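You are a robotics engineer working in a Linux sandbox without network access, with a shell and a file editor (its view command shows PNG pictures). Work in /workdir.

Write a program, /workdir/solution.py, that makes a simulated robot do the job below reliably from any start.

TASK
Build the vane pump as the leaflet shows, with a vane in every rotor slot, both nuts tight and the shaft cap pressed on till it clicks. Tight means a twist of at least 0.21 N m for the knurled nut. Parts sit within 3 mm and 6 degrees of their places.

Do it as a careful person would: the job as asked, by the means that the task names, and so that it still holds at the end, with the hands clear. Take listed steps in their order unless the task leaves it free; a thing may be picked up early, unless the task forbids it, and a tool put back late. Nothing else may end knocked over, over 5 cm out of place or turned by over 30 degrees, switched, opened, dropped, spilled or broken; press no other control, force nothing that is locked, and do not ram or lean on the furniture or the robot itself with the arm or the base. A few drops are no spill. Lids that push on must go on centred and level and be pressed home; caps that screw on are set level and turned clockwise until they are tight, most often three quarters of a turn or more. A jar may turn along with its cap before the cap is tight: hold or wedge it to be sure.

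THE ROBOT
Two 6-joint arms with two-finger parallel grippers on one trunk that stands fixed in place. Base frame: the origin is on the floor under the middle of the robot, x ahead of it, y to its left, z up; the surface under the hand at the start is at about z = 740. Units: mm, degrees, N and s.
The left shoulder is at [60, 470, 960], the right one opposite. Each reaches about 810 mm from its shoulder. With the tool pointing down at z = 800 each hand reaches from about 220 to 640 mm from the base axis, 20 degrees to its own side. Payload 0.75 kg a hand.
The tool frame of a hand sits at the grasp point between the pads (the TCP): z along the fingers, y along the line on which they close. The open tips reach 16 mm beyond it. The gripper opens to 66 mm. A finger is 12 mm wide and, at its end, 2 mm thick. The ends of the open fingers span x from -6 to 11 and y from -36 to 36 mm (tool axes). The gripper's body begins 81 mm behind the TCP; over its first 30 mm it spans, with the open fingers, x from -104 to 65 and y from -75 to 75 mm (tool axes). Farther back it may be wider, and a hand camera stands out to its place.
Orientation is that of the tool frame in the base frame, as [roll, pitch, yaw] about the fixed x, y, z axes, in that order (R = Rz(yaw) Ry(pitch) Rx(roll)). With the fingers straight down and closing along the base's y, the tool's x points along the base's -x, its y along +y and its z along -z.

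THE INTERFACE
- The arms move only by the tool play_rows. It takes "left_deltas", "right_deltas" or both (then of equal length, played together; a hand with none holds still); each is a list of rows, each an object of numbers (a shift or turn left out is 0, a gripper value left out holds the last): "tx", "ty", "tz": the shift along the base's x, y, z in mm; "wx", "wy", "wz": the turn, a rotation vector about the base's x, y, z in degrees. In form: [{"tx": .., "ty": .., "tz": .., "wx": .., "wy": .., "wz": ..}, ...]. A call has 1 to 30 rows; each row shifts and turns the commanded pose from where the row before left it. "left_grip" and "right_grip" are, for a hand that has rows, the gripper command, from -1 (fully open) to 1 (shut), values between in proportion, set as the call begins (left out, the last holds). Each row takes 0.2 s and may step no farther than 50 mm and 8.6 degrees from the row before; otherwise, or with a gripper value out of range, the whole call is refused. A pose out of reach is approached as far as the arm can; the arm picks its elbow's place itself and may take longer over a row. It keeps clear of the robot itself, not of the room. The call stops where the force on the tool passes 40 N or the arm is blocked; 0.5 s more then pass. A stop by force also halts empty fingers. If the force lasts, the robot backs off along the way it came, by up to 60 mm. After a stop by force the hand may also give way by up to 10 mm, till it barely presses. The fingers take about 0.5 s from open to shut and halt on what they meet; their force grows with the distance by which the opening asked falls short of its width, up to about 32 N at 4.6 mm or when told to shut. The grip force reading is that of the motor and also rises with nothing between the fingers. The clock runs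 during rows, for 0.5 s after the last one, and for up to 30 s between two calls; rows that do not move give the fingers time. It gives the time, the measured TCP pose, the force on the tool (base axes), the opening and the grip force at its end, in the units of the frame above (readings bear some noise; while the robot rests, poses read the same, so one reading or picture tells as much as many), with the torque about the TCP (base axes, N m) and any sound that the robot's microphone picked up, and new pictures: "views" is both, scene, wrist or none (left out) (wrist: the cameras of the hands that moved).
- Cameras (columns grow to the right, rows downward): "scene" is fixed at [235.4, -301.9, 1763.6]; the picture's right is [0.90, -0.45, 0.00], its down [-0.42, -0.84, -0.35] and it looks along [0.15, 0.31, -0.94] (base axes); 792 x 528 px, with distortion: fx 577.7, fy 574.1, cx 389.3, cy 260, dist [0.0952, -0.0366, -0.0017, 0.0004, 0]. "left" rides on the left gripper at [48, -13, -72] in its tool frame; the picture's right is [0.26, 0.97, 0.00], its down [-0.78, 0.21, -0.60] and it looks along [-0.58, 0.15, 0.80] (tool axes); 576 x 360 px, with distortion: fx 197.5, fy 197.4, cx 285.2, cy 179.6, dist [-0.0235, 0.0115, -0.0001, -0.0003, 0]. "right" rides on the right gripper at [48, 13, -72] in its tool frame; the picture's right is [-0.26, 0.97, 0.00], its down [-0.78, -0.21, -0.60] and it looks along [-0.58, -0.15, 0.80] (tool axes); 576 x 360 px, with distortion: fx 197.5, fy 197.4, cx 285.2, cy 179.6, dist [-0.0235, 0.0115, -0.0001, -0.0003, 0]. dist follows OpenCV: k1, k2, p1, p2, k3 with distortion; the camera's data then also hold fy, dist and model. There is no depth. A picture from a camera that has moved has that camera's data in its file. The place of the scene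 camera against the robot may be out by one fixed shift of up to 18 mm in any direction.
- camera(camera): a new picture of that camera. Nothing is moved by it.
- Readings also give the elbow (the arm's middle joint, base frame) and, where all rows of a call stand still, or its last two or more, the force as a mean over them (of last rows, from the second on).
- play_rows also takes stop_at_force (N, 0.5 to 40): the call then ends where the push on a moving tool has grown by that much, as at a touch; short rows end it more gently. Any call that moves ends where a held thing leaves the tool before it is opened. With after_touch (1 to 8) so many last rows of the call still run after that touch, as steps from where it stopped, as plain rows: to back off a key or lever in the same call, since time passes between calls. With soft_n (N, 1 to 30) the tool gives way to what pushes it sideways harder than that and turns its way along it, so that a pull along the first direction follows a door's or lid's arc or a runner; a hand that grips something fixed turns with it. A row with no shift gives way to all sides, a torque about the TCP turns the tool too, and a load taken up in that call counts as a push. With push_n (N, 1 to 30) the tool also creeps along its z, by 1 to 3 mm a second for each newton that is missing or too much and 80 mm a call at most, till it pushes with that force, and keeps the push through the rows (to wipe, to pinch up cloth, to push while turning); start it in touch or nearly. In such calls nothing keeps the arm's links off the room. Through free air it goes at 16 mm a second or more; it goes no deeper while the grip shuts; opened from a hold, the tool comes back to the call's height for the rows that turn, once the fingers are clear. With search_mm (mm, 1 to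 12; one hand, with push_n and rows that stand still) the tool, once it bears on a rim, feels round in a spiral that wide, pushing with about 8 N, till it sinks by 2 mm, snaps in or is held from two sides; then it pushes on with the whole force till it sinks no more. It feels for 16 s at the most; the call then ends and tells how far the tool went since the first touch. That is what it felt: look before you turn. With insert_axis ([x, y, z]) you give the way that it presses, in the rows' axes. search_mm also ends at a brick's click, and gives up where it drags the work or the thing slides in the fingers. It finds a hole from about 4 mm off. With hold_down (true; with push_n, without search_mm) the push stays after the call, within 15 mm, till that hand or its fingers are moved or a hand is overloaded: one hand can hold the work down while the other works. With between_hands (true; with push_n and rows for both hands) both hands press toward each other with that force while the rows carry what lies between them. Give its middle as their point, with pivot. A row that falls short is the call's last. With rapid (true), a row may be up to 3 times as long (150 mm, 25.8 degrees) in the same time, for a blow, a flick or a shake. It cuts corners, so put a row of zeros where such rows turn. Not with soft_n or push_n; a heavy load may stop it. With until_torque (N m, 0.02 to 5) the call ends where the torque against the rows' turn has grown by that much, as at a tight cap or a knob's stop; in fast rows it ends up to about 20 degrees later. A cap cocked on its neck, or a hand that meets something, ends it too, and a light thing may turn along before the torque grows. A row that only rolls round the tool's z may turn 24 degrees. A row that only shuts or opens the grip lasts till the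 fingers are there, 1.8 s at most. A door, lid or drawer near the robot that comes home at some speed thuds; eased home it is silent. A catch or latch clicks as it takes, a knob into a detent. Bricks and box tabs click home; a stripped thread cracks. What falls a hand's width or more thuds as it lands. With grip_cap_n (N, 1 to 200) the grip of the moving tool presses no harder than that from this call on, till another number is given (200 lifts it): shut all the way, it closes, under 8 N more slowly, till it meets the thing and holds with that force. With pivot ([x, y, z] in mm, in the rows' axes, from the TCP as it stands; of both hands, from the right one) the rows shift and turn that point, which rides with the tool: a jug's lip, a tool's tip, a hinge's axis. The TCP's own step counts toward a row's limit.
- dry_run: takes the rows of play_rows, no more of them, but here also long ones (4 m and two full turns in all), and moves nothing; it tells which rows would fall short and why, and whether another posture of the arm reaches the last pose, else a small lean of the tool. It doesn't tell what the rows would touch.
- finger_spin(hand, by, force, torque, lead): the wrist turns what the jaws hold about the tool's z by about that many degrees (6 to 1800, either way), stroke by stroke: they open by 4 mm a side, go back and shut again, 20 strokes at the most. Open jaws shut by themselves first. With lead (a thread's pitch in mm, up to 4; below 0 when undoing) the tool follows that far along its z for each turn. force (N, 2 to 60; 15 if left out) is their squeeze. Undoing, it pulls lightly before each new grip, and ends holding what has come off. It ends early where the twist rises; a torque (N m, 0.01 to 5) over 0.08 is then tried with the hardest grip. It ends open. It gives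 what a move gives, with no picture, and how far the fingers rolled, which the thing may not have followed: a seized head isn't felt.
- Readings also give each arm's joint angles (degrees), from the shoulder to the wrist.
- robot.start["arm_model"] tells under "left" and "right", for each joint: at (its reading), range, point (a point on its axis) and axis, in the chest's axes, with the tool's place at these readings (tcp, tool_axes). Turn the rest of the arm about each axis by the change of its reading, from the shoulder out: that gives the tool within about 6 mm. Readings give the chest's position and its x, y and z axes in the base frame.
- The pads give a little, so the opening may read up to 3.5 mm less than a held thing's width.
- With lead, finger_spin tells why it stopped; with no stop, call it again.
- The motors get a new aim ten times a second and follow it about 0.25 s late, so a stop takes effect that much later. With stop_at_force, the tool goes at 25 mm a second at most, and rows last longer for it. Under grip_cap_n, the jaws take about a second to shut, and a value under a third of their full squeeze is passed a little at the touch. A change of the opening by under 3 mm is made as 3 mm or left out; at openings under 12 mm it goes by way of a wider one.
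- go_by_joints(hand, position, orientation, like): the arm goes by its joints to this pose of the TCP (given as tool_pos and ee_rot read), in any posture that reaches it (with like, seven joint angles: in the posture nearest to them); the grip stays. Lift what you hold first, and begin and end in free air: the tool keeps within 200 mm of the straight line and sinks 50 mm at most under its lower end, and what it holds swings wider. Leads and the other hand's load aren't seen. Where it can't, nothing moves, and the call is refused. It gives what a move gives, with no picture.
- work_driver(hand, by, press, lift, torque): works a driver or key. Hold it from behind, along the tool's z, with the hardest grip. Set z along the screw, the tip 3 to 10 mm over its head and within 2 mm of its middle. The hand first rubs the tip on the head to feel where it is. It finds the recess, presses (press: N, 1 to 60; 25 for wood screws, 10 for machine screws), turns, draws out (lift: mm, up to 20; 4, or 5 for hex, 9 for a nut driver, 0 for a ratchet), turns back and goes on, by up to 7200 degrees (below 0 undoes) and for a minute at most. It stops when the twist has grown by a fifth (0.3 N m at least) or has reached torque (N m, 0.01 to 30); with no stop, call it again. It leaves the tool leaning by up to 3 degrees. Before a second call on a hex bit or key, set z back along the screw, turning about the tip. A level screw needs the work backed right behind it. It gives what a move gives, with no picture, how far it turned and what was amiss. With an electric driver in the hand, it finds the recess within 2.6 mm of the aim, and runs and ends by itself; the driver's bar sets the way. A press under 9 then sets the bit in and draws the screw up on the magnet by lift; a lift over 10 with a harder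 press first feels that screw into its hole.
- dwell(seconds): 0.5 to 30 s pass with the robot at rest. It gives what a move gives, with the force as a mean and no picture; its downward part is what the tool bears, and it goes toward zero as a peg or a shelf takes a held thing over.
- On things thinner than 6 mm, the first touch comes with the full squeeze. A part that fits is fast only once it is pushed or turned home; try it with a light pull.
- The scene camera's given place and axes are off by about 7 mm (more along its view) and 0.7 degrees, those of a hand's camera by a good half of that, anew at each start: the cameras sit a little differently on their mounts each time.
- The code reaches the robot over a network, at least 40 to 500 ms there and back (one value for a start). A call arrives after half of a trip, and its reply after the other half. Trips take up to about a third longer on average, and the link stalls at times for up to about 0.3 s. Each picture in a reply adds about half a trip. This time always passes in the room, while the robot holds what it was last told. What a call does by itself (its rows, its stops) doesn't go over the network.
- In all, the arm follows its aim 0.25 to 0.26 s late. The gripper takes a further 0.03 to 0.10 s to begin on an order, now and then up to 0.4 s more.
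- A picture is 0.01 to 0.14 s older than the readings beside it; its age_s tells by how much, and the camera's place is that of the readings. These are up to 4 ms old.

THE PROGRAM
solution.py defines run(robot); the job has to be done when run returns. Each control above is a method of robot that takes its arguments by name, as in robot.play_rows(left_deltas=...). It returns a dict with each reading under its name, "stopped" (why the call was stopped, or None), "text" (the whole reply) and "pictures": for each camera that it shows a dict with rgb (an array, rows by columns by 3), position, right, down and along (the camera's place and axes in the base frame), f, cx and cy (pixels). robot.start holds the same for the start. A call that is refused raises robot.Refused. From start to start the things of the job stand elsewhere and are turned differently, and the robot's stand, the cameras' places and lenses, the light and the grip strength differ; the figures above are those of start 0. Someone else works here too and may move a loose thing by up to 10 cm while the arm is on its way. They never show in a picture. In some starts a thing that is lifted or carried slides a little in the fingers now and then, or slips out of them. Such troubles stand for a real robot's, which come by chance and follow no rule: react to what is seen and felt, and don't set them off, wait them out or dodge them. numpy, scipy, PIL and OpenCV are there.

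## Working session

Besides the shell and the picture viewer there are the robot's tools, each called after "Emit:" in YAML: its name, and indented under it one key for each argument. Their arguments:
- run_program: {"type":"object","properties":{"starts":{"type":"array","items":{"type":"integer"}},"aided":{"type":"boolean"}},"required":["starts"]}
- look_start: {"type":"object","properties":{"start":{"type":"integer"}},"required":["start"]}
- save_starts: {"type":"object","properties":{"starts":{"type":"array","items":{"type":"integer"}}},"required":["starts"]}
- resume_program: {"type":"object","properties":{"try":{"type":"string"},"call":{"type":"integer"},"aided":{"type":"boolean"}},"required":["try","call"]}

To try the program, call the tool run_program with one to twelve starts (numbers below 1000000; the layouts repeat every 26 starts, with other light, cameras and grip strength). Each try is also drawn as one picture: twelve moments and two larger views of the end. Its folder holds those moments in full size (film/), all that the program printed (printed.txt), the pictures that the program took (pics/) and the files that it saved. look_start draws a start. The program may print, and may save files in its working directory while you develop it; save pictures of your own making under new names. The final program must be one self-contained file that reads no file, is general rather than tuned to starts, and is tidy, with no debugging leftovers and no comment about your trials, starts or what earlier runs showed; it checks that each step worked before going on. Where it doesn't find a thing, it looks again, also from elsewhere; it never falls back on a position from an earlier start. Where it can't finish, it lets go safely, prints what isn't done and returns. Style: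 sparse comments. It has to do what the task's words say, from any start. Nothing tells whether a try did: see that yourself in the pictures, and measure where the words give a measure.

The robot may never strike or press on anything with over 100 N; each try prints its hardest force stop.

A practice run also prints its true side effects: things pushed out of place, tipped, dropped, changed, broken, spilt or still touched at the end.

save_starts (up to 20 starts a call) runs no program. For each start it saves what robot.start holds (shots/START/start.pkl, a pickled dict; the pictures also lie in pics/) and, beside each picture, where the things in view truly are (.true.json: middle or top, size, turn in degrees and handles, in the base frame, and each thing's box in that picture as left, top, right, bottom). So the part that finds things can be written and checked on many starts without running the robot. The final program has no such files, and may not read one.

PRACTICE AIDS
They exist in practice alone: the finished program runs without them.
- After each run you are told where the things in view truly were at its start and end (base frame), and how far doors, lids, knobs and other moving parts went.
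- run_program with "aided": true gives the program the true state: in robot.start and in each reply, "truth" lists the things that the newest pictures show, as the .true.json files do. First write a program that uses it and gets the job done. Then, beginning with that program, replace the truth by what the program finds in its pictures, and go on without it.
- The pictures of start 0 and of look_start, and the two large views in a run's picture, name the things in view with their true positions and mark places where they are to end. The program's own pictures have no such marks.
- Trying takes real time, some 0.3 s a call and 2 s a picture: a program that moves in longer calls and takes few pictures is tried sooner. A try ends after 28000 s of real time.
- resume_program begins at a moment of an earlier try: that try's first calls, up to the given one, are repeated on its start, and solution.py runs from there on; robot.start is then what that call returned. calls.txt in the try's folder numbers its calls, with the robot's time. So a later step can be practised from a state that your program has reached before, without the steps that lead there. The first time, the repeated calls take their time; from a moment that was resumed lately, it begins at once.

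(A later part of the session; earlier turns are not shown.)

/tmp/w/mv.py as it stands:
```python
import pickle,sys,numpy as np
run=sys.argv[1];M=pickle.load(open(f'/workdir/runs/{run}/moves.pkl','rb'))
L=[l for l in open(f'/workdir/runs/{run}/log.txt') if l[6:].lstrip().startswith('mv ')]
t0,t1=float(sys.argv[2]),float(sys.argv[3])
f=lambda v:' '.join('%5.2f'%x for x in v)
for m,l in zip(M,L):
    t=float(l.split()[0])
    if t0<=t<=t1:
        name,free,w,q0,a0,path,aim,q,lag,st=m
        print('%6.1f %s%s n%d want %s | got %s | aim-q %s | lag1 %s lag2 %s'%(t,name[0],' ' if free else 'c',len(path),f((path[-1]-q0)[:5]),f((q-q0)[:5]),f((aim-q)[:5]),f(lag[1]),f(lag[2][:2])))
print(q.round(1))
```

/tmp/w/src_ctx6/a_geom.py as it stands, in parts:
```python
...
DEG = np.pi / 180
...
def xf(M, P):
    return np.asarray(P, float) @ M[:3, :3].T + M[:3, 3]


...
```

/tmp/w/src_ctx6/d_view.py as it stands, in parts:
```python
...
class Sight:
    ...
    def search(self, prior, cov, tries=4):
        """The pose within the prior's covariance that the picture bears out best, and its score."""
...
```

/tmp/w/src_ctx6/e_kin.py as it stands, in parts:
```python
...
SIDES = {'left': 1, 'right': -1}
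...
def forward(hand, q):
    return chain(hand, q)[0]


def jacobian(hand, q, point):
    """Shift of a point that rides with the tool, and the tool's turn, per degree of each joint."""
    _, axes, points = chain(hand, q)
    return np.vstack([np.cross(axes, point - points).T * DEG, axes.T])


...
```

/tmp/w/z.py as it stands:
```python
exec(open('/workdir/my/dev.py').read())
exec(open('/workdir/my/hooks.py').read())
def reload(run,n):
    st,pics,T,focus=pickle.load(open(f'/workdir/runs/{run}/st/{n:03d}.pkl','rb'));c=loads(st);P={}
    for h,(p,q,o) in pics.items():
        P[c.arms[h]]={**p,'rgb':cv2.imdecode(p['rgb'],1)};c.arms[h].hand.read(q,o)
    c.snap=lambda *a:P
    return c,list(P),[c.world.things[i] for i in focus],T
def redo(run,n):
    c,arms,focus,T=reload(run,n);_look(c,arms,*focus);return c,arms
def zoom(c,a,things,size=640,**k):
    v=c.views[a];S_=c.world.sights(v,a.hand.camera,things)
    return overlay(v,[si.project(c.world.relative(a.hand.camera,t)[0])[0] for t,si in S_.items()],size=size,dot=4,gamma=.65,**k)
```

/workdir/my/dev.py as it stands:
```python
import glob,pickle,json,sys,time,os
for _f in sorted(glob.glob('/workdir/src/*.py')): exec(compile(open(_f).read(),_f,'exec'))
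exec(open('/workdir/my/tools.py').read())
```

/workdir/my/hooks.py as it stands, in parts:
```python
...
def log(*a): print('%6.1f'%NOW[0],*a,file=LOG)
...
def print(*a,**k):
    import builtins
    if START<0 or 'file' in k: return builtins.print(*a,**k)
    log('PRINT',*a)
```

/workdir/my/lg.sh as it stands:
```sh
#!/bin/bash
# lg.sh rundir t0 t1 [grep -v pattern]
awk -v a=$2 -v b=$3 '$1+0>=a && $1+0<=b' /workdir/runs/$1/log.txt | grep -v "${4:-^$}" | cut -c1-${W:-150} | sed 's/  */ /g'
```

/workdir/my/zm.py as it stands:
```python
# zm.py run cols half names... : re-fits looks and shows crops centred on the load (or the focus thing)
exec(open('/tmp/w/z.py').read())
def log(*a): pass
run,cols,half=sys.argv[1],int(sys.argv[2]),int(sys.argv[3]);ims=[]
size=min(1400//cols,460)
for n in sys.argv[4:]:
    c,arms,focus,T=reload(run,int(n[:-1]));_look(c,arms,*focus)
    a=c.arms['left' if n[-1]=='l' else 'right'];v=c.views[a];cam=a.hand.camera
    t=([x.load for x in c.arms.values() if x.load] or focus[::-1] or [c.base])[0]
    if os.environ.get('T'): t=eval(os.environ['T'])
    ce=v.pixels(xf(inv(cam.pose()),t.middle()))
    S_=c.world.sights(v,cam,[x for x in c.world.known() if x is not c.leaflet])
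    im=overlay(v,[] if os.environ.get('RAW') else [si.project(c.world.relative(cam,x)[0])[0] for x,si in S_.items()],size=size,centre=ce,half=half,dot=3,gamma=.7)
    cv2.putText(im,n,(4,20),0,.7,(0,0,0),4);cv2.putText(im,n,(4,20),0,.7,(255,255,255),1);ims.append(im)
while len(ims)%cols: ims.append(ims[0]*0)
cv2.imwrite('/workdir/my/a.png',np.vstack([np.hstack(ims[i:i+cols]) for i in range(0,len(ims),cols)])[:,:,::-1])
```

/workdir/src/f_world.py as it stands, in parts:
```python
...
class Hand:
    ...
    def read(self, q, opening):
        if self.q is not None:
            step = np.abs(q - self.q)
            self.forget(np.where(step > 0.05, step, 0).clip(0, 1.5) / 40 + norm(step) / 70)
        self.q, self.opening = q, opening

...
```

```bash
cd /workdir; W=100 my/lg.sh 030_start111 1975 2190 | grep look; python /tmp/w/mv.py 030_start111 1985 2075 | cut -c1-135 | awk 'NR%1==0' | head -24
```

```text
1983.0 look 367 l[0.6 0.9 -1.4] body:0.79/25
1986.6 look 368 l[-0.4 -0.2 0.3] body:0.77/44
2004.7 look 369 l[0.3 0.6 -1.1] r[0.4 -1.2 2.7] body:0.65/151
2038.2 look 370 l[0.1 0.3 -0.8] r[-0.2 -0.1 -0.2] body:0.67/148
2071.9 look 371 l[0.1 0.4 -0.9] r[0.1 -0.1 0.4] body:0.67/147
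2105.8 look 372 l[0.2 0.4 -0.7] r[-0.1 -0.1 0] body:0.66/151
2139.4 look 373 l[0 0.1 -0.7] r[-0.1 -0.1 0] body:0.66/147
2173.2 look 374 l[0.1 0.3 -1] r[0 0 0] body:0.69/149
1985.6 l  n4 want -0.07  1.27  2.50 -1.30 -3.07 | got  0.00  1.15  2.73 -1.39 -3.77 | aim-q -0.15 -0.33 -0.75 -0.23  0.60 | lag1 -0.97 
1987.8 l  n1 want  0.00  0.00  0.00 -0.51  0.26 | got -0.01 -0.08  0.20 -0.69 -0.16 | aim-q -0.07 -0.32 -1.37 -0.14  0.76 | lag1 -0.93 
1991.8 lc n12 want -17.42 -4.26  7.97 64.99 -8.31 | got -17.37 -4.34  7.92 65.03 -8.86 | aim-q -0.12 -0.00 -1.02 -0.25  1.00 | lag1 -0.
1995.7 l  n12 want 17.02  4.64 -8.93 -63.48  9.80 | got 17.13  4.07 -7.85 -63.67  8.95 | aim-q -0.00  0.18 -2.33 -0.13  1.19 | lag1 -0.
1999.7 lc n12 want -17.45 -3.74  7.37 64.53 -8.14 | got -17.52 -3.92  7.77 64.72 -8.45 | aim-q -0.01  0.31 -1.78 -0.41  0.78 | lag1 -0.
2003.7 l  n12 want 17.37  4.53 -8.88 -64.44  9.29 | got 17.40  4.44 -8.61 -64.49  8.61 | aim-q  0.08 -0.07 -1.84 -0.27  1.04 | lag1 -0.
2009.2 lc n12 want -17.10 -4.62  9.12 63.50 -8.95 | got -17.06 -4.76  9.43 64.09 -9.86 | aim-q -0.11  0.31 -1.77 -0.80  1.39 | lag1 -0.
2013.2 l  n12 want 17.09  4.71 -9.23 -64.24 10.20 | got 17.25  4.29 -8.24 -64.66  9.01 | aim-q -0.05  0.28 -2.62  0.10  1.57 | lag1 -0.
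2017.2 lc n12 want -17.49 -3.92  7.51 64.84 -7.86 | got -17.52 -3.66  7.12 64.95 -7.68 | aim-q -0.05  0.07 -1.32 -0.33  0.33 | lag1 -0.
2021.3 l  n12 want 17.34  4.11 -8.12 -64.46  8.86 | got 17.51  3.89 -7.44 -64.96  7.84 | aim-q -0.07  0.24 -2.58  0.20  1.43 | lag1 -0.
2025.3 lc n12 want -17.49 -4.14  7.85 64.88 -8.06 | got -17.55 -3.78  7.41 65.30 -7.85 | aim-q -0.01 -0.21 -1.63 -0.26  0.22 | lag1 -0.
2029.2 l  n12 want 17.38  4.02 -8.07 -64.81  8.83 | got 17.53  4.26 -8.20 -65.21  8.06 | aim-q -0.05 -0.13 -1.94  0.11  1.20 | lag1 -0.
2033.2 lc n12 want -17.46 -4.59  8.66 64.80 -8.31 | got -17.37 -3.86  7.43 64.82 -7.71 | aim-q -0.17 -0.68 -0.81  0.15 -0.14 | lag1 -0.
2037.2 l  n12 want 17.22  3.64 -7.27 -64.43  8.45 | got 17.28  3.83 -7.68 -64.70  7.81 | aim-q  0.04 -0.17 -1.63 -0.02  1.09 | lag1 -0.
2042.8 lc n12 want -17.19 -4.80  9.53 64.06 -8.83 | got -17.11 -4.25  8.31 64.64 -8.54 | aim-q -0.15 -0.57 -0.72 -0.42  0.17 | lag1 -0.
2047.1 l  n12 want 17.09  3.96 -7.63 -64.40  8.99 | got 17.12  4.21 -8.02 -64.78  8.51 | aim-q  0.06 -0.30 -1.55  0.09  0.95 | lag1 -0.
2051.1 lc n12 want -17.37 -4.59  8.89 64.92 -8.61 | got -17.24 -4.37  8.54 65.40 -8.93 | aim-q -0.20 -0.34 -1.49 -0.31  0.80 | lag1 -0.
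2055.0 l  n12 want 17.19  4.15 -8.16 -64.95  9.40 | got 17.36  4.04 -7.85 -65.32  8.47 | aim-q -0.08 -0.04 -2.16  0.09  1.41 | lag1 -0.
2059.1 lc n12 want -17.49 -4.25  8.22 64.88 -8.19 | got -17.46 -3.64  7.02 64.94 -7.44 | aim-q -0.10 -0.68 -0.72  0.10 -0.25 | lag1 -0.
2063.1 l  n12 want 17.30  3.77 -7.31 -64.58  8.33 | got 17.36  3.74 -7.34 -64.73  7.87 | aim-q  0.02 -0.08 -1.89 -0.13  0.96 | lag1 -0.
2067.0 lc n12 want -17.39 -4.33  8.57 64.68 -8.65 | got -17.39 -4.11  8.10 65.15 -8.59 | aim-q -0.08 -0.29 -1.45 -0.31  0.44 | lag1 -0.
2071.0 l  n12 want 17.32  4.15 -8.04 -65.02  9.01 | got 17.17  4.20 -8.10 -65.00  8.38 | aim-q  0.23 -0.14 -1.86 -0.29  1.14 | lag1 -0.
[ 57.9  50.4  49.5 -30.3  64.7  71.2]
```

```bash
cd /workdir; rm -f my/a.png; T="c.nuts[1]" python my/zm.py 030_start111 3 110 367l 368l 369l 369r 374r 374l; W=150 my/lg.sh 030_start111 1950 1990 | tail -22
```

```text
1950.5 mv r 1 [465 -18 895] miss [-0.6 -0.6 -2.8] 0.3 Fz -0
1951.4 mv r 1 [465 -18 895] miss [-0.7 -0.5 -2.7] 0.2 Fz -1
1952.4 look 363 r[0 0 0] l[0 0.1 0] body:0.63/205 nut:0.65/108 held [5.8 0.6 28.2] t0.6 inB [-34.7 -13.6 61.4 -129.9]
1955.1 mv r 7 c [465 -18 888] miss [-0.5 -0.1 3.1] 0.5 Fz 10
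1956.0 look 364 r[0 -0.2 -0.1] l[0 -0.1 0] body:0.65/209 nut:0.64/106 held [6.5 0.6 29] t2.3 inB [-34.4 -13.4 59.1 -130]
1956.0 off [-0.1 0.7 0.1 1.6 1.1 0]
1958.8 mv r 6 c [465 -19 888] miss [-0.4 -0.1 2.9] 0.3 Fz 6
1959.7 look 365 r[0.4 0 -0.4] l[0 0.1 -0.1] body:0.63/206 nut:0.66/106 held [7 0.7 28.8] t2.0 inB [-34.6 -13.3 58.6 -130.1]
1959.7 off [-0.1 0.5 -0.4 1.5 0.2 -0.1]
1962.6 mv r 7 c p2 [464 -18 891] miss [-0.7 0.6 -0.3] 0.6 Fz -3
1965.1 grip r 35 -> 34.6 [0.7 0.5 -1.7]
1967.1 mv r 5 [464 -17 925] miss [-0.2 0.1 3.9] 0.4 Fz -5
1968.1 look 366 r[1 -1 -0.9] l[0 0.1 -0.2] body:0.69/234 nut:0.66/111
1968.1 seated [0 0.4 -0.6 -0.8 -0.1 0] 0.66 TRUE [467 -15 872] yaw 160 tilt 0
1968.1 stroke left -90
1973.7 mv r 18 [300 -400 1000] miss [2.1 3.4 4.1] 0.4 Fz 1
1977.7 mv l 15 [461 -18 918] miss [-1.4 -1.8 3.2] 0.7 Fz 1
1982.1 mv r 15 [442 -155 924] miss [-0.7 -2.9 -6.2] 0.9 Fz 2
1983.0 look 367 l[0.6 0.9 -1.4] body:0.79/25
1985.6 mv l 4 [461 -18 892] miss [-0.1 -2 0.5] 0.7 Fz 3
1986.6 look 368 l[-0.4 -0.2 0.3] body:0.77/44
1987.8 mv l 1 [461 -18 891] miss [0.6 -0.6 0.3] 0.4 Fz 1
```

View /workdir/my/a.png

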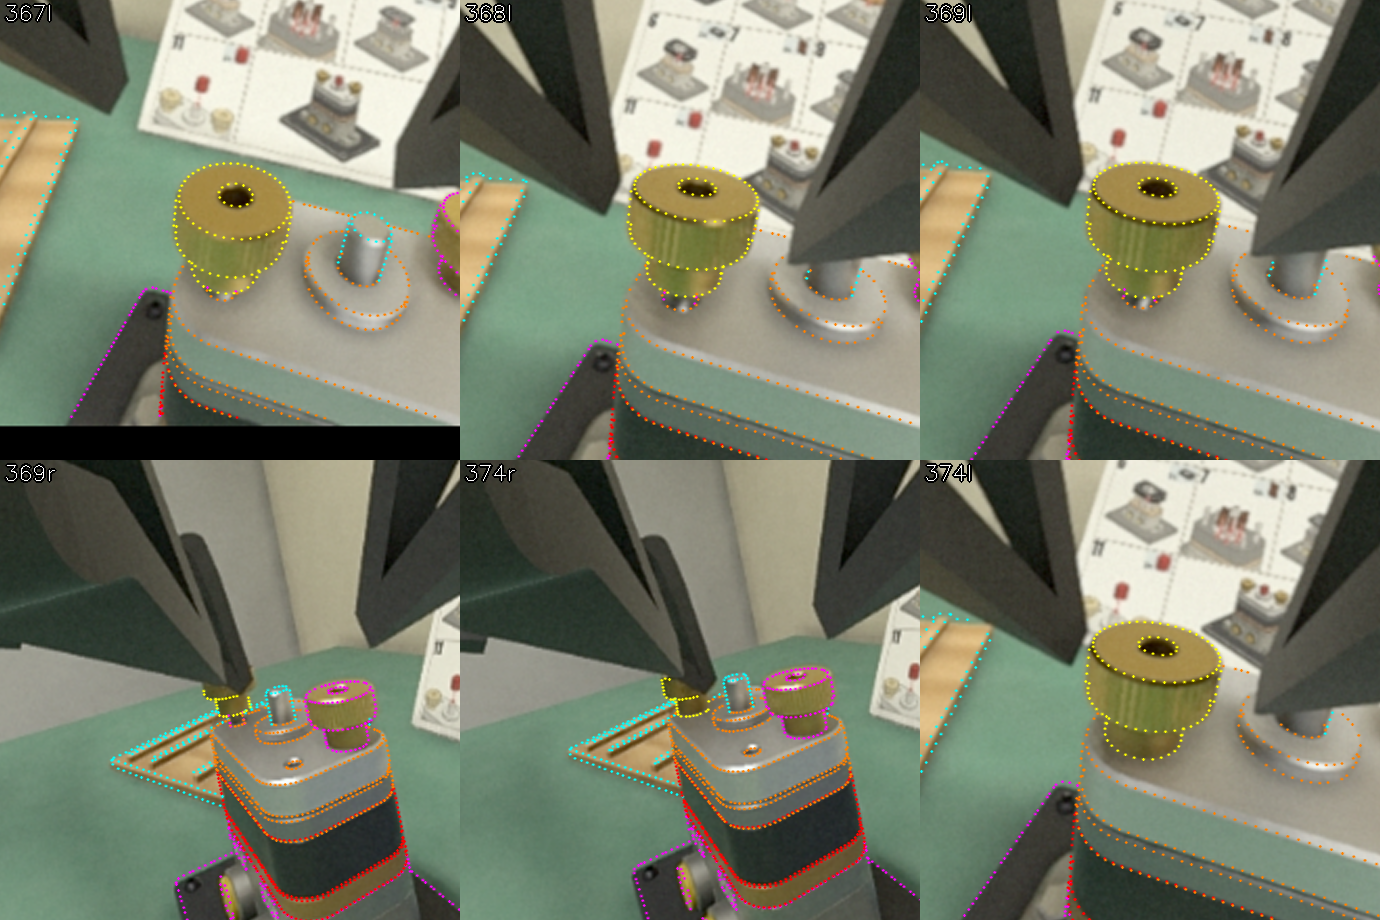

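```bash
cd /workdir; cat > /tmp/w/t.py <<'E'
exec(open('/workdir/my/dev.py').read())
np.set_printoptions(precision=2,suppress=True,linewidth=200)
for run in sorted(glob.glob('runs/030_*')):
  M=pickle.load(open(run+'/moves.pkl','rb'))
  for hand in SIDES:
    out=[]
    for j in (2,3,4):
      X=[];Y=[]
      for name,free,w,q0,a0,path,aim,q,lag,st in M:
        if name!=hand or not free or st or w>1: continue
        last=path[-1]-(path[-2] if len(path)>1 else q0)
        if abs(last[j])<0.5: continue
        lev=jacobian(hand,q,xf(forward(hand,q),(0,0,-110)))[2,j]/DEG/100
        X.append((1,np.sign(last[j]),lev,np.sign(last[j])*abs(lev)));Y.append((aim-q)[j])
      X,Y=np.array(X),np.array(Y)
      def fit(X):
        W=np.ones(len(Y))
        for _ in range(10):
            b=np.linalg.lstsq(X*W[:,None],Y*W,rcond=None)[0];r=Y-X@b;W=1/np.sqrt(1+(r/0.2)**2)
        return b,np.percentile(abs(r),[50,90,98])
      b,r=fit(X[:,:2]);b2,r2=fit(X[:,:3])
      out.append(f'j{j} {b} {r} > {b2[2]:.2f} {r2}')
    print(run[14:],hand[0],len(Y),' | '.join(out))
E
python /tmp/w/t.py; python /tmp/w/mv.py 030_start111 2210 2250 | cut -c1-135
```

```text
108 l 9 j2 [-0.38  0.45] [0.11 0.34 0.44] > 0.62 [0.1  0.22 0.29] | j3 [-0.01  0.43] [0.04 0.39 0.6 ] > 1.38 [0.08 0.17 0.2 ] | j4 [-0.03  0.23] [0.14 0.29 0.3 ] > 0.05 [0.15 0.3  0.32]
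108 r 183 j2 [1.27 2.16] [0.36 3.06 3.45] > -2.22 [0.36 3.12 3.8 ] | j3 [0.46 0.66] [0.21 2.28 5.82] > 3.34 [0.19 1.92 5.54] | j4 [-3.27  3.29] [0.3  6.06 6.34] > -6.09 [0.35 4.49 6.54]
111 l 255 j2 [-0.61  0.43] [0.36 0.95 1.36] > -0.02 [0.36 0.95 1.36] | j3 [-0.16  0.4 ] [0.2  0.54 0.67] > 0.29 [0.2  0.56 0.73] | j4 [0.08 0.31] [0.27 0.81 1.12] > 0.05 [0.27 0.82 1.12]
111 r 170 j2 [-0.29  0.62] [0.45 1.15 1.52] > -0.55 [0.4  1.28 1.65] | j3 [0.14 0.29] [0.25 0.64 0.79] > 1.75 [0.16 0.41 0.61] | j4 [-0.38  0.29] [0.33 0.83 1.15] > 0.72 [0.32 0.88 1.12]
117 l 193 j2 [0.32 1.22] [0.44 1.59 2.  ] > -0.58 [0.43 1.32 1.95] | j3 [0.03 0.19] [0.16 0.5  0.83] > -0.13 [0.15 0.49 0.82] | j4 [-0.8  1.1] [0.31 1.88 2.2 ] > -0.08 [0.32 1.88 2.19]
117 r 94 j2 [-0.24  0.42] [0.25 0.67 0.79] > -0.21 [0.24 0.69 0.94] | j3 [0.29 0.49] [0.29 0.71 0.91] > 1.10 [0.22 0.43 0.67] | j4 [-0.33  0.24] [0.25 0.59 0.82] > 1.02 [0.18 0.46 0.7 ]
121 l 94 j2 [-0.51  0.51] [0.33 0.84 1.54] > 0.27 [0.31 0.77 1.48] | j3 [0.02 0.31] [0.19 0.74 1.01] > 0.01 [0.18 0.73 1.01] | j4 [0.09 0.27] [0.25 0.49 0.97] > -0.20 [0.24 0.49 0.91]
121 r 166 j2 [-1.38  0.66] [0.56 1.12 1.61] > 1.01 [0.5  1.1  1.82] | j3 [-0.11  0.19] [0.16 0.49 0.78] > 0.25 [0.16 0.44 0.78] | j4 [0.18 0.27] [0.26 0.72 0.87] > -0.37 [0.27 0.68 0.9 ]
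28 l 128 j2 [-0.68  0.58] [0.24 0.81 1.29] > 0.68 [0.22 0.78 1.21] | j3 [-0.02  0.21] [0.12 0.45 0.74] > 0.18 [0.11 0.45 0.76] | j4 [0.17 0.34] [0.25 0.56 0.82] > -0.41 [0.24 0.57 0.8 ]
28 r 106 j2 [-0.53  0.44] [0.24 0.76 0.97] > 0.28 [0.25 0.7  1.03] | j3 [-0.01  0.29] [0.19 0.64 1.01] > 0.63 [0.1  0.48 0.82] | j4 [0.01 0.33] [0.2  0.6  0.87] > 0.30 [0.18 0.58 0.9 ]
39 l 145 j2 [-0.93  0.59] [0.28 0.96 1.61] > 0.52 [0.25 0.92 1.71] | j3 [0.08 0.3 ] [0.14 0.35 0.79] > 0.22 [0.13 0.34 0.74] | j4 [0.17 0.29] [0.18 0.5  0.94] > 0.02 [0.17 0.51 0.93]
39 r 87 j2 [-0.25  0.41] [0.22 0.64 1.23] > -0.04 [0.24 0.66 1.2 ] | j3 [0.17 0.33] [0.18 0.58 0.82] > 0.84 [0.11 0.37 0.75] | j4 [0.03 0.2 ] [0.22 0.59 0.84] > 0.53 [0.21 0.54 0.81]
2210.6 r  n11 want 14.17 31.60 -16.61 45.28 -42.02 | got 14.15 32.23 -16.61 44.55 -42.53 | aim-q -0.07  0.05 -1.30  0.92 -0.07 | lag1 -
2214.2 l  n5 want  0.03  1.05  3.61 -2.16 -3.06 | got -0.02  1.01  3.05 -1.96 -2.87 | aim-q -0.06 -0.34 -0.13 -0.44 -0.27 | lag1 -0.95 
2216.4 l  n1 want  0.00  0.00  0.58 -0.20 -0.24 | got  0.02  0.01  0.41 -0.01 -0.10 | aim-q -0.07 -0.37 -0.28 -0.43 -0.23 | lag1 -0.93 
2220.4 lc n12 want -17.27  4.53 -8.13 64.41  9.18 | got -17.48  4.75 -8.82 63.99  9.78 | aim-q  0.13 -0.34 -0.30  0.16  0.19 | lag1 -0.
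2224.3 l  n12 want 17.29 -4.57  8.59 -63.49 -9.77 | got 17.21 -4.81  8.77 -63.17 -9.64 | aim-q  0.17 -0.12 -1.35 -0.55  0.59 | lag1 -0.
2228.3 lc n12 want -17.26  4.76 -8.52 64.66  9.16 | got -17.46  4.54 -7.90 64.63  8.89 | aim-q  0.12  0.19 -1.66 -0.23  1.06 | lag1 -0.
2232.2 l  n12 want 17.51 -4.29  7.67 -64.81 -9.01 | got 17.59 -4.88  8.78 -64.84 -9.53 | aim-q  0.01  0.34 -2.33 -0.22  1.24 | lag1 -0.
2237.8 lc n12 want -17.20  4.93 -9.04 64.19  9.72 | got -17.36  5.50 -10.31 63.49 10.67 | aim-q  0.08 -0.36 -0.07  0.44 -0.16 | lag1 -0
2241.8 l  n12 want 17.28 -4.99  9.34 -63.40 -10.27 | got 17.38 -4.57  8.60 -63.26 -9.76 | aim-q -0.01 -0.45 -0.77 -0.38  0.21 | lag1 -0
2245.7 lc n12 want -17.44  4.08 -7.57 64.80  8.75 | got -17.63  4.09 -7.37 64.50  8.86 | aim-q  0.11  0.03 -1.35  0.03  0.69 | lag1 -0.
2249.7 l  n12 want 17.50 -4.51  8.07 -64.54 -9.37 | got 17.60 -4.55  8.04 -64.60 -8.98 | aim-q -0.01 -0.16 -1.28 -0.18  0.32 | lag1 -0.
[ 57.   46.2  58.2 -28.9  56.   63.4]
```

```bash
cd /workdir; python /tmp/w/mv.py 030_start117 1690 1790 | cut -c1-135 | head -24;  W=150 my/lg.sh 030_start117 1700 1925 "mv" | cut -c1-120 | awk 'NR<12 || NR>30'
```

```text
1692.6 rc n7 want 11.30  0.36 -0.63 -50.69  0.56 | got 11.39  0.15 -0.23 -50.38  0.34 | aim-q -0.07 -0.40 -0.61 -0.23  0.32 | lag1 -1.3
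1696.8 r  n5 want  0.00 -1.31 -4.31  1.83  5.11 | got  0.01 -1.24 -4.36  2.14  5.49 | aim-q -0.11 -2.77 -0.33  0.03 -0.44 | lag1 -1.36 
1703.8 r  n19 want -43.23 -67.63 77.03 23.44 27.11 | got -43.32 -68.19 77.50 23.66 26.79 | aim-q -0.11 -0.88  0.02  0.12  0.25 | lag1 -
1708.4 l  n18 want -21.33 32.65 -77.70 77.33 44.32 | got -20.94 32.61 -78.35 77.39 44.70 | aim-q -0.59 -1.26 -0.03  0.18  0.00 | lag1 -
1712.4 r  n15 want 15.00 51.84 -38.63 63.00 -31.30 | got 15.15 51.83 -38.14 62.45 -31.79 | aim-q -0.12 -0.14 -1.12  0.88  0.04 | lag1 -
1715.8 l  n5 want -0.34  0.58  4.86 -1.64 -4.81 | got -0.02  0.94  3.92 -1.49 -3.87 | aim-q -0.53 -1.62  1.50 -0.30 -0.92 | lag1 -1.88 
1717.7 l  n1 want  0.00  0.00  0.39 -1.03 -0.35 | got -0.00 -0.03  0.57 -0.99 -0.22 | aim-q -0.21 -1.58  0.70 -0.20 -0.13 | lag1 -2.03 
1723.0 lc n19 want -7.07  0.23 -0.53 20.64  0.22 | got -7.01  0.00  0.12 20.44 -0.61 | aim-q -0.27 -0.95 -0.57  0.34  1.22 | lag1 -2.03
1728.3 l  n19 want  6.69 -0.27  0.34 -19.48 -0.16 | got  6.86 -0.44  0.51 -19.54 -0.12 | aim-q -0.23 -1.25 -0.25 -0.09  0.33 | lag1 -2.
1733.5 lc n19 want -6.90  0.71 -1.10 19.87  0.94 | got -7.03  0.52 -0.78 19.57  0.52 | aim-q -0.08 -0.93 -0.28  0.43  0.80 | lag1 -1.97
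1739.0 l  n19 want  6.87 -0.32  0.67 -19.50 -0.64 | got  6.99 -0.21  0.34 -19.49 -0.27 | aim-q -0.18 -1.48  0.22 -0.17  0.01 | lag1 -1.
1745.7 lc n19 want -6.80  0.32 -0.30 19.46  0.31 | got -6.81  0.05  0.04 19.09 -0.07 | aim-q -0.19 -1.13 -0.38  0.62  0.75 | lag1 -2.00
1751.0 l  n19 want  6.69 -0.32  0.83 -19.13 -0.78 | got  6.80 -0.51  1.12 -18.97 -0.83 | aim-q -0.18 -1.20 -0.33 -0.32  0.42 | lag1 -2.
1756.2 lc n19 want -6.86  0.72 -1.19 19.68  1.01 | got -7.04  0.71 -1.11 19.41  0.83 | aim-q -0.03 -1.33 -0.18  0.51  0.56 | lag1 -1.95
1761.5 l  n19 want  6.92 -0.50  0.91 -19.55 -0.88 | got  6.98 -0.57  0.96 -19.33 -0.71 | aim-q -0.13 -1.27 -0.15 -0.37  0.20 | lag1 -1.
1766.8 lc n19 want -6.81  0.60 -0.97 19.60  0.81 | got -6.87  0.46 -0.71 19.21  0.43 | aim-q -0.14 -1.19 -0.37  0.63  0.75 | lag1 -1.93
1772.0 l  n19 want  6.81 -0.37  0.72 -19.43 -0.68 | got  6.94 -0.08  0.15 -19.46 -0.02 | aim-q -0.20 -1.62  0.47 -0.13 -0.29 | lag1 -1.
1777.3 lc n19 want -6.87  0.24 -0.35 19.85  0.32 | got -6.98 -0.21  0.52 19.53 -0.60 | aim-q -0.10 -0.95 -0.88  0.56  1.28 | lag1 -2.00
1782.6 l  n19 want  6.85 -0.06  0.12 -19.50 -0.15 | got  6.83 -0.34  0.41 -19.30  0.05 | aim-q -0.04 -1.12 -0.31 -0.36  0.17 | lag1 -2.
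1789.3 lc n19 want -6.75  0.62 -1.02 19.52  0.52 | got -6.75  0.06  0.06 19.22 -0.53 | aim-q -0.21 -0.78 -1.14  0.54  1.41 | lag1 -1.94
[ 40.5  46.1  51.6   7.7  81.1 -80.1]
1713.2 look 305 l[-0.9 -0.6 -0.5] body:0.72/124
1716.6 look 306 l[-0.1 -0.2 0.4] body:0.72/118
1723.0 NUT 0 z 58.3 o 27.5 short 0.8 effort 0.8 0 [-0.04 -0.22 0.05] [-7 7 1] TRUE [467 85 872] yaw -83 tilt 0
1733.5 NUT 1 z 57.7 o 27.5 short 0.9 effort 1.0 0 [-0.13 -0.17 0.08] [-7 6 -0] TRUE [467 85 871] yaw 127 tilt 0
1739.9 look 307 l[-0.6 0 -0.4] r[0.6 1.1 -0.1] body:0.73/160
1739.9 seen 57.2 0.71 TRUE [467 85 871] yaw 127 tilt 0
1745.7 NUT 2 z 56.7 o 27.5 short 0.6 effort 0.6 0 [-0.17 -0.37 0.05] [-9 9 -0] TRUE [467 85 871] yaw -23 tilt 0
1756.2 NUT 3 z 56.2 o 27.5 short 0.3 effort 0.4 0 [-0.18 -0.40 0.05] [-8 9 0] TRUE [467 85 870] yaw -174 tilt 0
1766.8 NUT 4 z 55.7 o 27.5 short 0.6 effort 0.6 0 [-0.15 -0.34 0.05] [-8 8 0] TRUE [467 85 870] yaw 36 tilt 0
1777.3 NUT 5 z 55.2 o 27.5 short 0.9 effort 1.1 0 [-0.15 -0.19 0.10] [-6 6 -0] TRUE [467 85 869] yaw -114 tilt 0
1783.5 look 308 l[-0.8 -0.4 -0.4] r[-0.1 0.1 0.1] body:0.76/157
1919.9 STOPPED play_rows stopped in row 19 (left hand): the force on the tool passed its limit at 40 N (the readings are
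1920.8 PRINT tightening nut 2: the fingers have lost the nut
1924.9 grip r 43.4 -> 43.5 [-0.2 -0.8 -1.1]
```

```bash
cd /workdir; python /tmp/w/mv.py 030_start117 1860 1930 | cut -c1-175 | head -24;  W=150 my/lg.sh 030_start117 1860 1925 | cut -c1-130
```

```text
1865.1 lc n19 want -6.80  0.49 -0.86 19.74  0.83 | got -6.83  0.31 -0.44 19.44  0.27 | aim-q -0.17 -0.91 -0.76  0.54  0.91 | lag1 -1.69  0.83  3.39 lag2  0.12  0.46
1870.4 l  n19 want  6.77 -0.32  0.56 -19.56 -0.51 | got  6.75 -0.27  0.25 -19.47  0.05 | aim-q -0.05 -1.14 -0.03 -0.26 -0.19 | lag1 -1.69  0.83  3.39 lag2  0.12  0.46
1877.0 lc n19 want -6.90  0.48 -0.69 19.84  0.45 | got -7.09  0.22 -0.27 19.69  0.08 | aim-q -0.02 -0.84 -0.71  0.39  0.72 | lag1 -1.71  0.83  3.39 lag2  0.16  0.46
1882.4 l  n19 want  6.97 -0.22  0.60 -19.69 -0.70 | got  7.00 -0.16  0.23 -19.48 -0.14 | aim-q -0.10 -1.16  0.07 -0.38 -0.21 | lag1 -1.71  0.83  3.39 lag2  0.16  0.46
1887.6 lc n19 want -6.77  0.47 -0.54 19.66  0.42 | got -7.46 -0.37  0.85 19.04 -0.55 | aim-q  0.48 -0.28 -1.63  0.86  1.31 | lag1 -1.72  0.83  3.39 lag2  0.22  0.46
1892.9 l  n19 want  7.43  0.32 -0.48 -19.25 -0.01 | got  7.46  0.36 -0.84 -19.08  0.71 | aim-q -0.10 -1.16  0.13 -0.34 -0.38 | lag1 -1.72  0.83  3.39 lag2  0.22  0.46
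1898.2 lc n19 want -6.77  0.48 -0.55 19.69  0.26 | got -7.51 -0.29  0.76 19.30 -0.62 | aim-q  0.53 -0.36 -1.50  0.64  1.22 | lag1 -1.73  0.83  3.39 lag2  0.27  0.46
1903.5 l  n19 want  7.48  0.24 -0.39 -19.47 -0.11 | got  7.45 -0.07 -0.02 -19.25 -0.04 | aim-q -0.05 -0.82 -0.56 -0.39  0.28 | lag1 -1.73  0.83  3.39 lag2  0.27  0.46
1908.8 lc n19 want -6.72  0.84 -1.29 19.65  0.92 | got -7.42  0.19 -0.21 19.17  0.29 | aim-q  0.50 -0.41 -1.32  0.72  0.97 | lag1 -1.66  0.83  3.39 lag2  0.22  0.46
1914.0 l  n19 want  7.44  0.12 -0.16 -19.39 -0.35 | got  7.51 -0.04  0.09 -19.31 -0.12 | aim-q -0.13 -0.89 -0.49 -0.25  0.10 | lag1 -1.66  0.83  3.39 lag2  0.22  0.46
1920.8 lc n19 want -6.87  0.61 -1.19 19.85  0.81 | got -6.41 -5.79 10.89 14.79 -7.85 | aim-q -0.13 -1.48 -0.38 -0.03  0.52 | lag1 -1.62  0.83  3.39 lag2  0.18  0.46
1922.6 lc n5 want  0.00 -1.14 -2.31 -0.09  3.44 | got -0.07 -1.57 -1.69 -0.29  3.58 | aim-q -0.05 -2.17 -0.90  0.04  0.20 | lag1 -1.62  0.83  3.39 lag2  0.18  0.46
1926.2 l  n2 want -1.24 -3.29 -7.32  1.62  5.87 | got -1.28 -3.88 -6.54  1.49  6.00 | aim-q -0.17 -1.99 -1.06  0.38  0.21 | lag1 -1.62  0.83  3.39 lag2  0.18  0.46
[ 39.6  34.8  54.9   4.2  82.5 -35.7]
1865.1 mv l 19 c [467 84 884] miss [1.2 0.8 -0.6] 1.0 Fz 0
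1865.1 NUT 13 z 51.4 o 27.5 short 0.9 effort 0.8 0 [-0.20 -0.37 0.05] [-8 7 0] TRUE [467 85 865] yaw 125 tilt 0
1870.4 mv l 19 [468 85 884] miss [-0.5 0.5 1] 0.3 Fz -1
1871.2 look 310 l[-0.5 -0.2 -0.6] r[0 0 0] body:0.77/159
1871.2 seen 51.4 0.72 TRUE [467 85 865] yaw 125 tilt 0
1877.0 mv l 19 c [467 84 884] miss [1.5 1.8 0.3] 2.1 Fz 0
1877.0 NUT 14 z 51.0 o 27.2 short 2.1 effort 2.6 150 [-0.02 -0.09 0.26] [-8 8 0] TRUE [467 85 865] yaw 90 tilt 0
1882.4 mv l 19 [468 85 883] miss [-1.1 -0.3 1.2] 0.3 Fz -2
1887.6 mv l 19 c [467 84 883] miss [4.9 7.5 0.6] 2.2 Fz 0
1887.6 NUT 15 z 51.0 o 26.5 short 2.1 effort 2.3 300 [-0.02 -0.28 0.21] [-8 10 0] TRUE [467 85 865] yaw 88 tilt 0
1892.9 mv l 19 [468 85 883] miss [-1.3 0.2 1.3] 0.5 Fz -1
1898.2 mv l 19 c [467 84 883] miss [4.7 7.3 0.4] 2.0 Fz -0
1898.2 NUT 16 z 51.0 o 26.5 short 1.9 effort 1.8 450 [-0.11 -0.34 0.11] [-8 10 -0] TRUE [467 85 865] yaw 87 tilt 0
1903.5 mv l 19 [468 85 883] miss [-1.3 0.7 0.9] 0.3 Fz -1
1908.8 mv l 19 c [467 84 883] miss [4.6 7.3 0.4] 1.8 Fz -0
1908.8 NUT 17 z 51.0 o 26.5 short 1.7 effort 1.7 600 [-0.10 -0.25 0.12] [-8 10 -0] TRUE [467 85 865] yaw 87 tilt 0
1914.0 mv l 19 [468 85 883] miss [-1.8 0.6 0.2] 0.3 Fz -0
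1914.9 look 311 l[-0.4 -0.4 -0.5] r[0.1 0 0] body:0.77/159
1914.9 seen 51.4 0.70 TRUE [467 85 865] yaw 87 tilt 0
1919.9 STOPPED play_rows stopped in row 19 (left hand): the force on the tool passed its limit at 40 N (the readings are from afte
1920.8 mv l 19 c [467 84 884] miss [-3.4 20.5 -3.2] 46.3 Fz 4
1920.8 PRINT tightening nut 2: the fingers have lost the nut
1922.6 mv l 5 c [464 105 903] miss [-1.3 2.8 0.6] 0.4 Fz -4
1924.9 grip r 43.4 -> 43.5 [-0.2 -0.8 -1.1]
```

```bash
cd /workdir; ls runs/030_start117 runs/ | head -30; for f in runs/030_start117/*.txt; do echo $f; wc -l $f; done; grep -il "twist" runs/*/*.txt runs/*/*.json 2>/dev/null | head; ls my; cat my/notes* 2>/dev/null | head
```

```text
runs/:
002_start1
004_start0
005_start0
005_start1
005_start2
005_start3
006_start0
006_start1
007_start1
008_start11
009_start11
010_start0
010_start1
010_start10
010_start11
010_start2
010_start3
010_start4
010_start5
010_start6
010_start7
010_start8
010_start9
011_start0
011_start11
011_start3
012_start0
013_start0
014_start0
runs/030_start117/calls.txt
1164 runs/030_start117/calls.txt
runs/030_start117/log.txt
1350 runs/030_start117/log.txt
runs/030_start117/printed.txt
0 runs/030_start117/printed.txt
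runs/022_start12/log.txt
__pycache__
a.png
arm0.py
basepos.py
bases.pkl
baseviews.pkl
baseviews2.pkl
bench.py
bench.sh
bshow.py
bsum.py
build.sh
crop.py
dev.py
fing.pkl
fing.py
hooks.py
ideal.py
kin.py
lg.sh
m0.png
m12.png
m18.png
m24.png
m6.png
mo.py
mont.py
sum.sh
t.py
tab.py
tools.py
trayviews.pkl
vis0.py
x1.py
x2.py
x3.py
x4.py
x5.py
x6.py
x7.py
x_cal.py
x_noise.py
zm.py
```

```bash
cd /workdir; grep -i "twist" runs/022_start12/log.txt | cut -c1-260 | head -20; cat my/x6.py my/x7.py | head -70
```

```text
1113.7 STOPPED finger_spin the twist at the wrist rose to the torque asked for
1114.8 ['fingers rolled: 0.0', 'strokes: 2', 'stopped: the twist at the wrist rose to the torque asked for']
1115.8    spin 40 {'force': 30, 'torque': 0.21} | stop the twist at the wrist rose to the torque asked for M [-0.17 0.11 0.01] F [3 3 1] g 0.1 o 43.0 TRUE [493 -135 865] yaw -26 tilt 0
1133.6 STOPPED finger_spin the twist at the wrist rose to the torque asked for
1134.8 ['fingers rolled: 11.0', 'strokes: 2', 'stopped: the twist at the wrist rose to the torque asked for']
1135.9    spin 40 {'force': 30, 'torque': 0.3} | stop the twist at the wrist rose to the torque asked for M [-0.07 0.21 -0.02] F [6 5 2] g 0.0 o 42.1 TRUE [493 -135 865] yaw -26 tilt 0
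1195.6 STOPPED finger_spin the twist at the wrist rose to the torque asked for
1196.7 ['fingers rolled: 0.0', 'strokes: 2', 'stopped: the twist at the wrist rose to the torque asked for']
1197.7    spin 90 {'force': 30, 'torque': 0.05, 'lead': 1.25} | stop the twist at the wrist rose to the torque asked for M [0.13 -0.15 -0.01] F [-6 -5 -2] g 0.1 o 42.2 TRUE [493 -135 865] yaw -13 tilt 0
1216.6 STOPPED finger_spin the twist at the wrist rose to the torque asked for
1217.7 ['fingers rolled: 0.0', 'strokes: 2', 'stopped: the twist at the wrist rose to the torque asked for']
1218.7    spin 90 {'force': 30, 'torque': 0.1, 'lead': 1.25} | stop the twist at the wrist rose to the torque asked for M [-0.18 0.10 0.01] F [3 2 0] g 0.1 o 42.4 TRUE [493 -135 865] yaw -16 tilt 0
1235.0 STOPPED finger_spin the twist at the wrist rose to the torque asked for
1236.1 ['fingers rolled: 0.0', 'strokes: 2', 'stopped: the twist at the wrist rose to the torque asked for']
1237.1    spin 90 {'force': 30, 'torque': 0.15, 'lead': 1.25} | stop the twist at the wrist rose to the torque asked for M [0.14 -0.17 -0.04] F [-5 -4 -1] g 0.2 o 42.2 TRUE [493 -135 865] yaw -17 tilt 0
1252.2 STOPPED finger_spin the twist at the wrist rose to the torque asked for
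1253.2 ['fingers rolled: 0.0', 'strokes: 2', 'stopped: the twist at the wrist rose to the torque asked for']
1254.2    spin 90 {'force': 30, 'torque': 0.21, 'lead': 1.25} | stop the twist at the wrist rose to the torque asked for M [0.19 -0.10 -0.02] F [-6 -4 -2] g 0.1 o 42.2 TRUE [493 -135 865] yaw -21 tilt 0
1273.4 STOPPED finger_spin the twist at the wrist rose to the torque asked for
1274.4 ['fingers rolled: 12.0', 'strokes: 2', 'stopped: the twist at the wrist rose to the torque asked for']
def run(robot):
    c=Builder(Spy(robot))
    try:
        c.survey();R,L=c.arms['right'],c.arms['left'];out=[]
        tip=np.array([370,0,900.])
        base=tool((0,0,0),90,40);base=shifted(base,tip-xf(base,(0,0,-8)))
        eye=tool((0,0,0),-90,48);M=eye@CAMERA['left']
        eye=shifted(eye,tip-xf(M,(0,-36,120)))
        for op in (14,):
          R.grip(op,4)
          for roll in (-70,-35,0,35,70,90,125,160,180,200):
            g=base@flat(yaw=roll)
            if not out: c.travel(R,g);c.travel(L,eye)
            else: R.follow(joint_path([R.hand.joints(),inverse('right',g)]))
            p=c.snap(L)[L];out.append((p,inv(L.hand.camera.pose())@R.pose(),R.hand.opening))
        pickle.dump(out,open('fing.pkl','wb'))
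    except Exception: log(traceback.format_exc())
def probe(c,arm,tag,cases):
    s=SIDES[arm.name];az=-48*s
    for tilt,r in cases:
        p=shoulder(arm.name)+rz(az)@(r,0,0);p[2]=960 if tilt>10 else 900
        q=inverse(arm.name,tool(p,az,tilt))
        if np.isnan(q).any() or q[1]>69: continue
        home=inverse(arm.name,tool(shoulder(arm.name)+rz(az)@(380,0,60),az,tilt))
        arm.follow(joint_path([arm.hand.joints(),home,q],.7),False)
        out=[]
        for rate,n in((.2,14),(.55,5),(1.4,2),(.2,14)):
            q0=arm.hand.q.copy();a0=arm.aim.copy();base=q0+arm.droop(q0)-np.array([0,1.0,0,0,0,0])
            rep=arm.play([base-np.array([0,rate*(k+1),0,0,0,0]) for k in range(n)])
            out.append('%.1f(%.1f %.0f)'%(arm.hand.q[1]-q0[1],(arm.aim-arm.hand.q)[1],rep[arm.name+'_force'][2]))
            arm.relax()
            if arm.hand.q[1]<q0[1]-.5: arm.follow(joint_path([arm.hand.joints(),q],.3),False)
        _,_,pts=chain(arm.name,q0);u=(pts[3]-shoulder(arm.name))[:2];u/=norm(u)
        rr=[(x-shoulder(arm.name))[:2]@u for x in(pts[2],pts[3],forward(arm.name,q0)[:3,3])]
        log('PROBE',tag,arm.name[0],S(rr,0),'q',S(q0[1:3]),'down',S((a0-q0)[1:2],2),*out)
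        q=arm.hand.joints();arm.follow(joint_path([q,q+(0,0,0,0,max(0,min(110-q[4],30)),0)],.7),False)
        q=arm.hand.joints();arm.follow(joint_path([q,q+(0,-4,8,0,0,0)],.12),False)
        arm.follow(joint_path([arm.hand.joints(),home],.25),False)
        if abs(arm.hand.joints()-home).max()>5: log('STUCK');return
def run(robot):
    c=Builder(Spy(robot))
    try:
        c.survey()
        for t,cases in ((c.bronze,((40,600),(40,650),(0,540),(40,690),(0,570))),(c.ring,((40,570),(40,600),(0,500),(40,630),(0,530),(40,660),(0,560),(40,690)))):
            if not t.known: c.locate(t)
            arm,seat=c.pick(t,c.seats[t]);c.go_home(c.other(arm));c.go(arm,tool((350,200*SIDES[arm.name],980),-48*SIDES[arm.name],20))
            probe(c,arm,t.kind.name[:4],cases);c.free_hand(arm)
    except Exception: log(traceback.format_exc())
```

```bash
cd /workdir; grep -i "spin \|NUT\|rolled\|slip" runs/022_start12/log.txt | grep -v "look\|STOPPED" | cut -c1-210 | sed 's/the twist at the wrist rose to the torque asked for/ROSE/g; s/ \+/ /g' | tail -62
```

```text
1114.8 ['fingers rolled: 0.0', 'strokes: 2', 'stopped: ROSE']
1115.8 spin 40 {'force': 30, 'torque': 0.21} | stop ROSE M [-0.17 0.11 0.01] F [3 3 1] g 0.1 o 43.0 TRUE [493 -135 865] yaw -26 tilt 0
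1134.8 ['fingers rolled: 11.0', 'strokes: 2', 'stopped: ROSE']
1135.9 spin 40 {'force': 30, 'torque': 0.3} | stop ROSE M [-0.07 0.21 -0.02] F [6 5 2] g 0.0 o 42.1 TRUE [493 -135 865] yaw -26 tilt 0
1150.5 ['fingers rolled: 40.0', 'strokes: 1']
1151.5 spin 40 {'force': 30, 'torque': 0.5} | stop None M [-0.01 0.13 -0.01] F [-8 -4 -2] g 0.1 o 42.6 TRUE [493 -135 865] yaw -26 tilt 0
1172.7 TEXT stopped: it turns too hard, or the strokes slip, at about 0.45 N m
1173.7 ['fingers rolled: -10.0', 'strokes: 2', 'stopped: it turns too hard, or the strokes slip, at about 0.45 N m']
1174.8 spin -40 {'force': 40} | stop it turns too hard, or the strokes slip, at about 0.45 N m M [0.13 -0.17 0.01] F [-8 -6 -3] g 0.1 o 42.2 TRUE [493 -135 865] yaw -16 tilt 0
1196.7 ['fingers rolled: 0.0', 'strokes: 2', 'stopped: ROSE']
1197.7 spin 90 {'force': 30, 'torque': 0.05, 'lead': 1.25} | stop ROSE M [0.13 -0.15 -0.01] F [-6 -5 -2] g 0.1 o 42.2 TRUE [493 -135 865] yaw -13 tilt 0
1217.7 ['fingers rolled: 0.0', 'strokes: 2', 'stopped: ROSE']
1218.7 spin 90 {'force': 30, 'torque': 0.1, 'lead': 1.25} | stop ROSE M [-0.18 0.10 0.01] F [3 2 0] g 0.1 o 42.4 TRUE [493 -135 865] yaw -16 tilt 0
1236.1 ['fingers rolled: 0.0', 'strokes: 2', 'stopped: ROSE']
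1237.1 spin 90 {'force': 30, 'torque': 0.15, 'lead': 1.25} | stop ROSE M [0.14 -0.17 -0.04] F [-5 -4 -1] g 0.2 o 42.2 TRUE [493 -135 865] yaw -17 tilt 0
1253.2 ['fingers rolled: 0.0', 'strokes: 2', 'stopped: ROSE']
1254.2 spin 90 {'force': 30, 'torque': 0.21, 'lead': 1.25} | stop ROSE M [0.19 -0.10 -0.02] F [-6 -4 -2] g 0.1 o 42.2 TRUE [493 -135 865] yaw -21 tilt 0
1274.4 ['fingers rolled: 12.0', 'strokes: 2', 'stopped: ROSE']
1275.5 spin 90 {'force': 30, 'torque': 0.25, 'lead': 1.25} | stop ROSE M [-0.10 0.19 -0.01] F [3 2 0] g 0.0 o 42.6 TRUE [493 -135 865] yaw -22 tilt 0
1296.9 ['fingers rolled: 7.0', 'strokes: 2', 'stopped: ROSE']
1298.0 spin 90 {'force': 30, 'torque': 0.3, 'lead': 1.25} | stop ROSE M [-0.01 -0.09 0.00] F [-5 -4 -1] g 0.0 o 42.9 TRUE [493 -135 865] yaw -25 tilt 0
1322.6 ['fingers rolled: 60.0', 'strokes: 2', 'stopped: the grip shut on nothing']
1323.7 spin 90 {'force': 30, 'torque': 0.5, 'lead': 1.25} | stop the grip shut on nothing M [-0.17 0.14 -0.03] F [6 5 1] g 25.5 o 0.0 TRUE [493 -135 865] yaw -25 tilt 0
```

```bash
cd /workdir; for d in runs/029_* runs/030_* runs/027_* runs/028_*; do python - $d <<'E'
import sys,re
out=[];prev=''
for l in open(sys.argv[1]+'/log.txt'):
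    if 'stroke ' in l and 'NUT' not in l: out.append('\n  '+' '.join(l.split()[2:])+':')
    m=re.search(r'NUT (\d+) z (\S+) o (\S+) short (\S+) effort (\S+) (\d+) \[\S+ \S+ (\S+)\].*yaw (\S+)',l)
    if m and float(m[2])<51.6 and len(out)<70 and int(m[1])<45:
        mm=re.search(r'miss \[(\S+) (\S+) ',prev);out.append('%s(%s,%.0f)'%(m[8],m[7][1:],(float(mm[1])**2+float(mm[2])**2)**.5))
    prev=l
s=' '.join(out)
if s: print(sys.argv[1][5:],'\n'.join(x[:190] for x in s.split('\n')))
E
done
```

```text
030_start111 
  right -150: -120(.02,1) 129(.29,2) 128(.32,2) 127(.23,1) 126(.24,4) 125(.24,4) 
  left -90: -111(.14,4) -174(.33,4) 
  left -90: 173(.20,3) 173(.32,3) 173(.28,3) 172(.30,3) 172(.31,2) 172(.17,2) 172(.25,3) 171(.29,2) 171(.33,2) 171(.30,3) 171(.32,3) 170(.33,1) 170(.28,1) 170(.30,2) 170(.29,2) 170(.26,2) 16
  left -90: 
  left -90: 
  left -90: 164(.24,4) 163(.26,2) 163(.30,4) 163(.26,2) 163(.23,2) 163(.28,2) 163(.29,3) 163(.22,2) 163(.27,2) 163(.23,2) 163(.25,3) 
  left -90:
030_start117 
  left -70: 48(.28,1) 39(.26,0) 39(.29,1) 38(.27,1) 38(.31,1) 37(.29,1) 37(.28,1) 36(.25,2) 36(.24,0) 35(.27,1) 35(.25,1) 
  left -150: 125(.05,1) 90(.26,2) 88(.21,9) 87(.11,9) 87(.12,9) 
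  left -150: 85(.12,8) 84(.23,4) 84(.29,4) 83(.20,3) 82(.24,3)
030_start121 
  right -70: -34(.08,1) -105(.08,2) -172(.31,2) 179(.28,2) 179(.25,2) 178(.23,3) 177(.29,3) 177(.31,3) 176(.32,2) 176(.31,2) 175(.36,2) 175(.40,2) 174(.40,3) 
  left -90: 65(.11,0) -26(.24,1) -51(.45,1) -52(.43,0) -53(.42,2) -53(.35,1) -54(.35,1) -55(.36,1) -55(.35,1) -56(.32,1)
030_start28 
  left -130: -131(.06,1) 113(.36,2) 112(.38,4) 111(.39,5) 110(.37,4) 109(.37,3) 108(.34,5) 
  left -150: -179(.23,3) -180(.19,4) 179(.22,3) 178(.20,2) 178(.24,2)
030_start39 
  left -70: 32(.19,0) 31(.21,1) 30(.20,1) 30(.21,1) 29(.19,1) 29(.23,1) 28(.18,2) 28(.25,1) 27(.24,1) 27(.20,1) 
  left -150: -94(.05,1) 116(.16,1) 93(.27,0) 92(.27,2) 91(.25,1) 90(.26,2)Traceback (most recent call last):
  File "<stdin>", line 3, in <module>
FileNotFoundError: [Errno 2] No such file or directory: 'runs/028_start19/log.txt'
```

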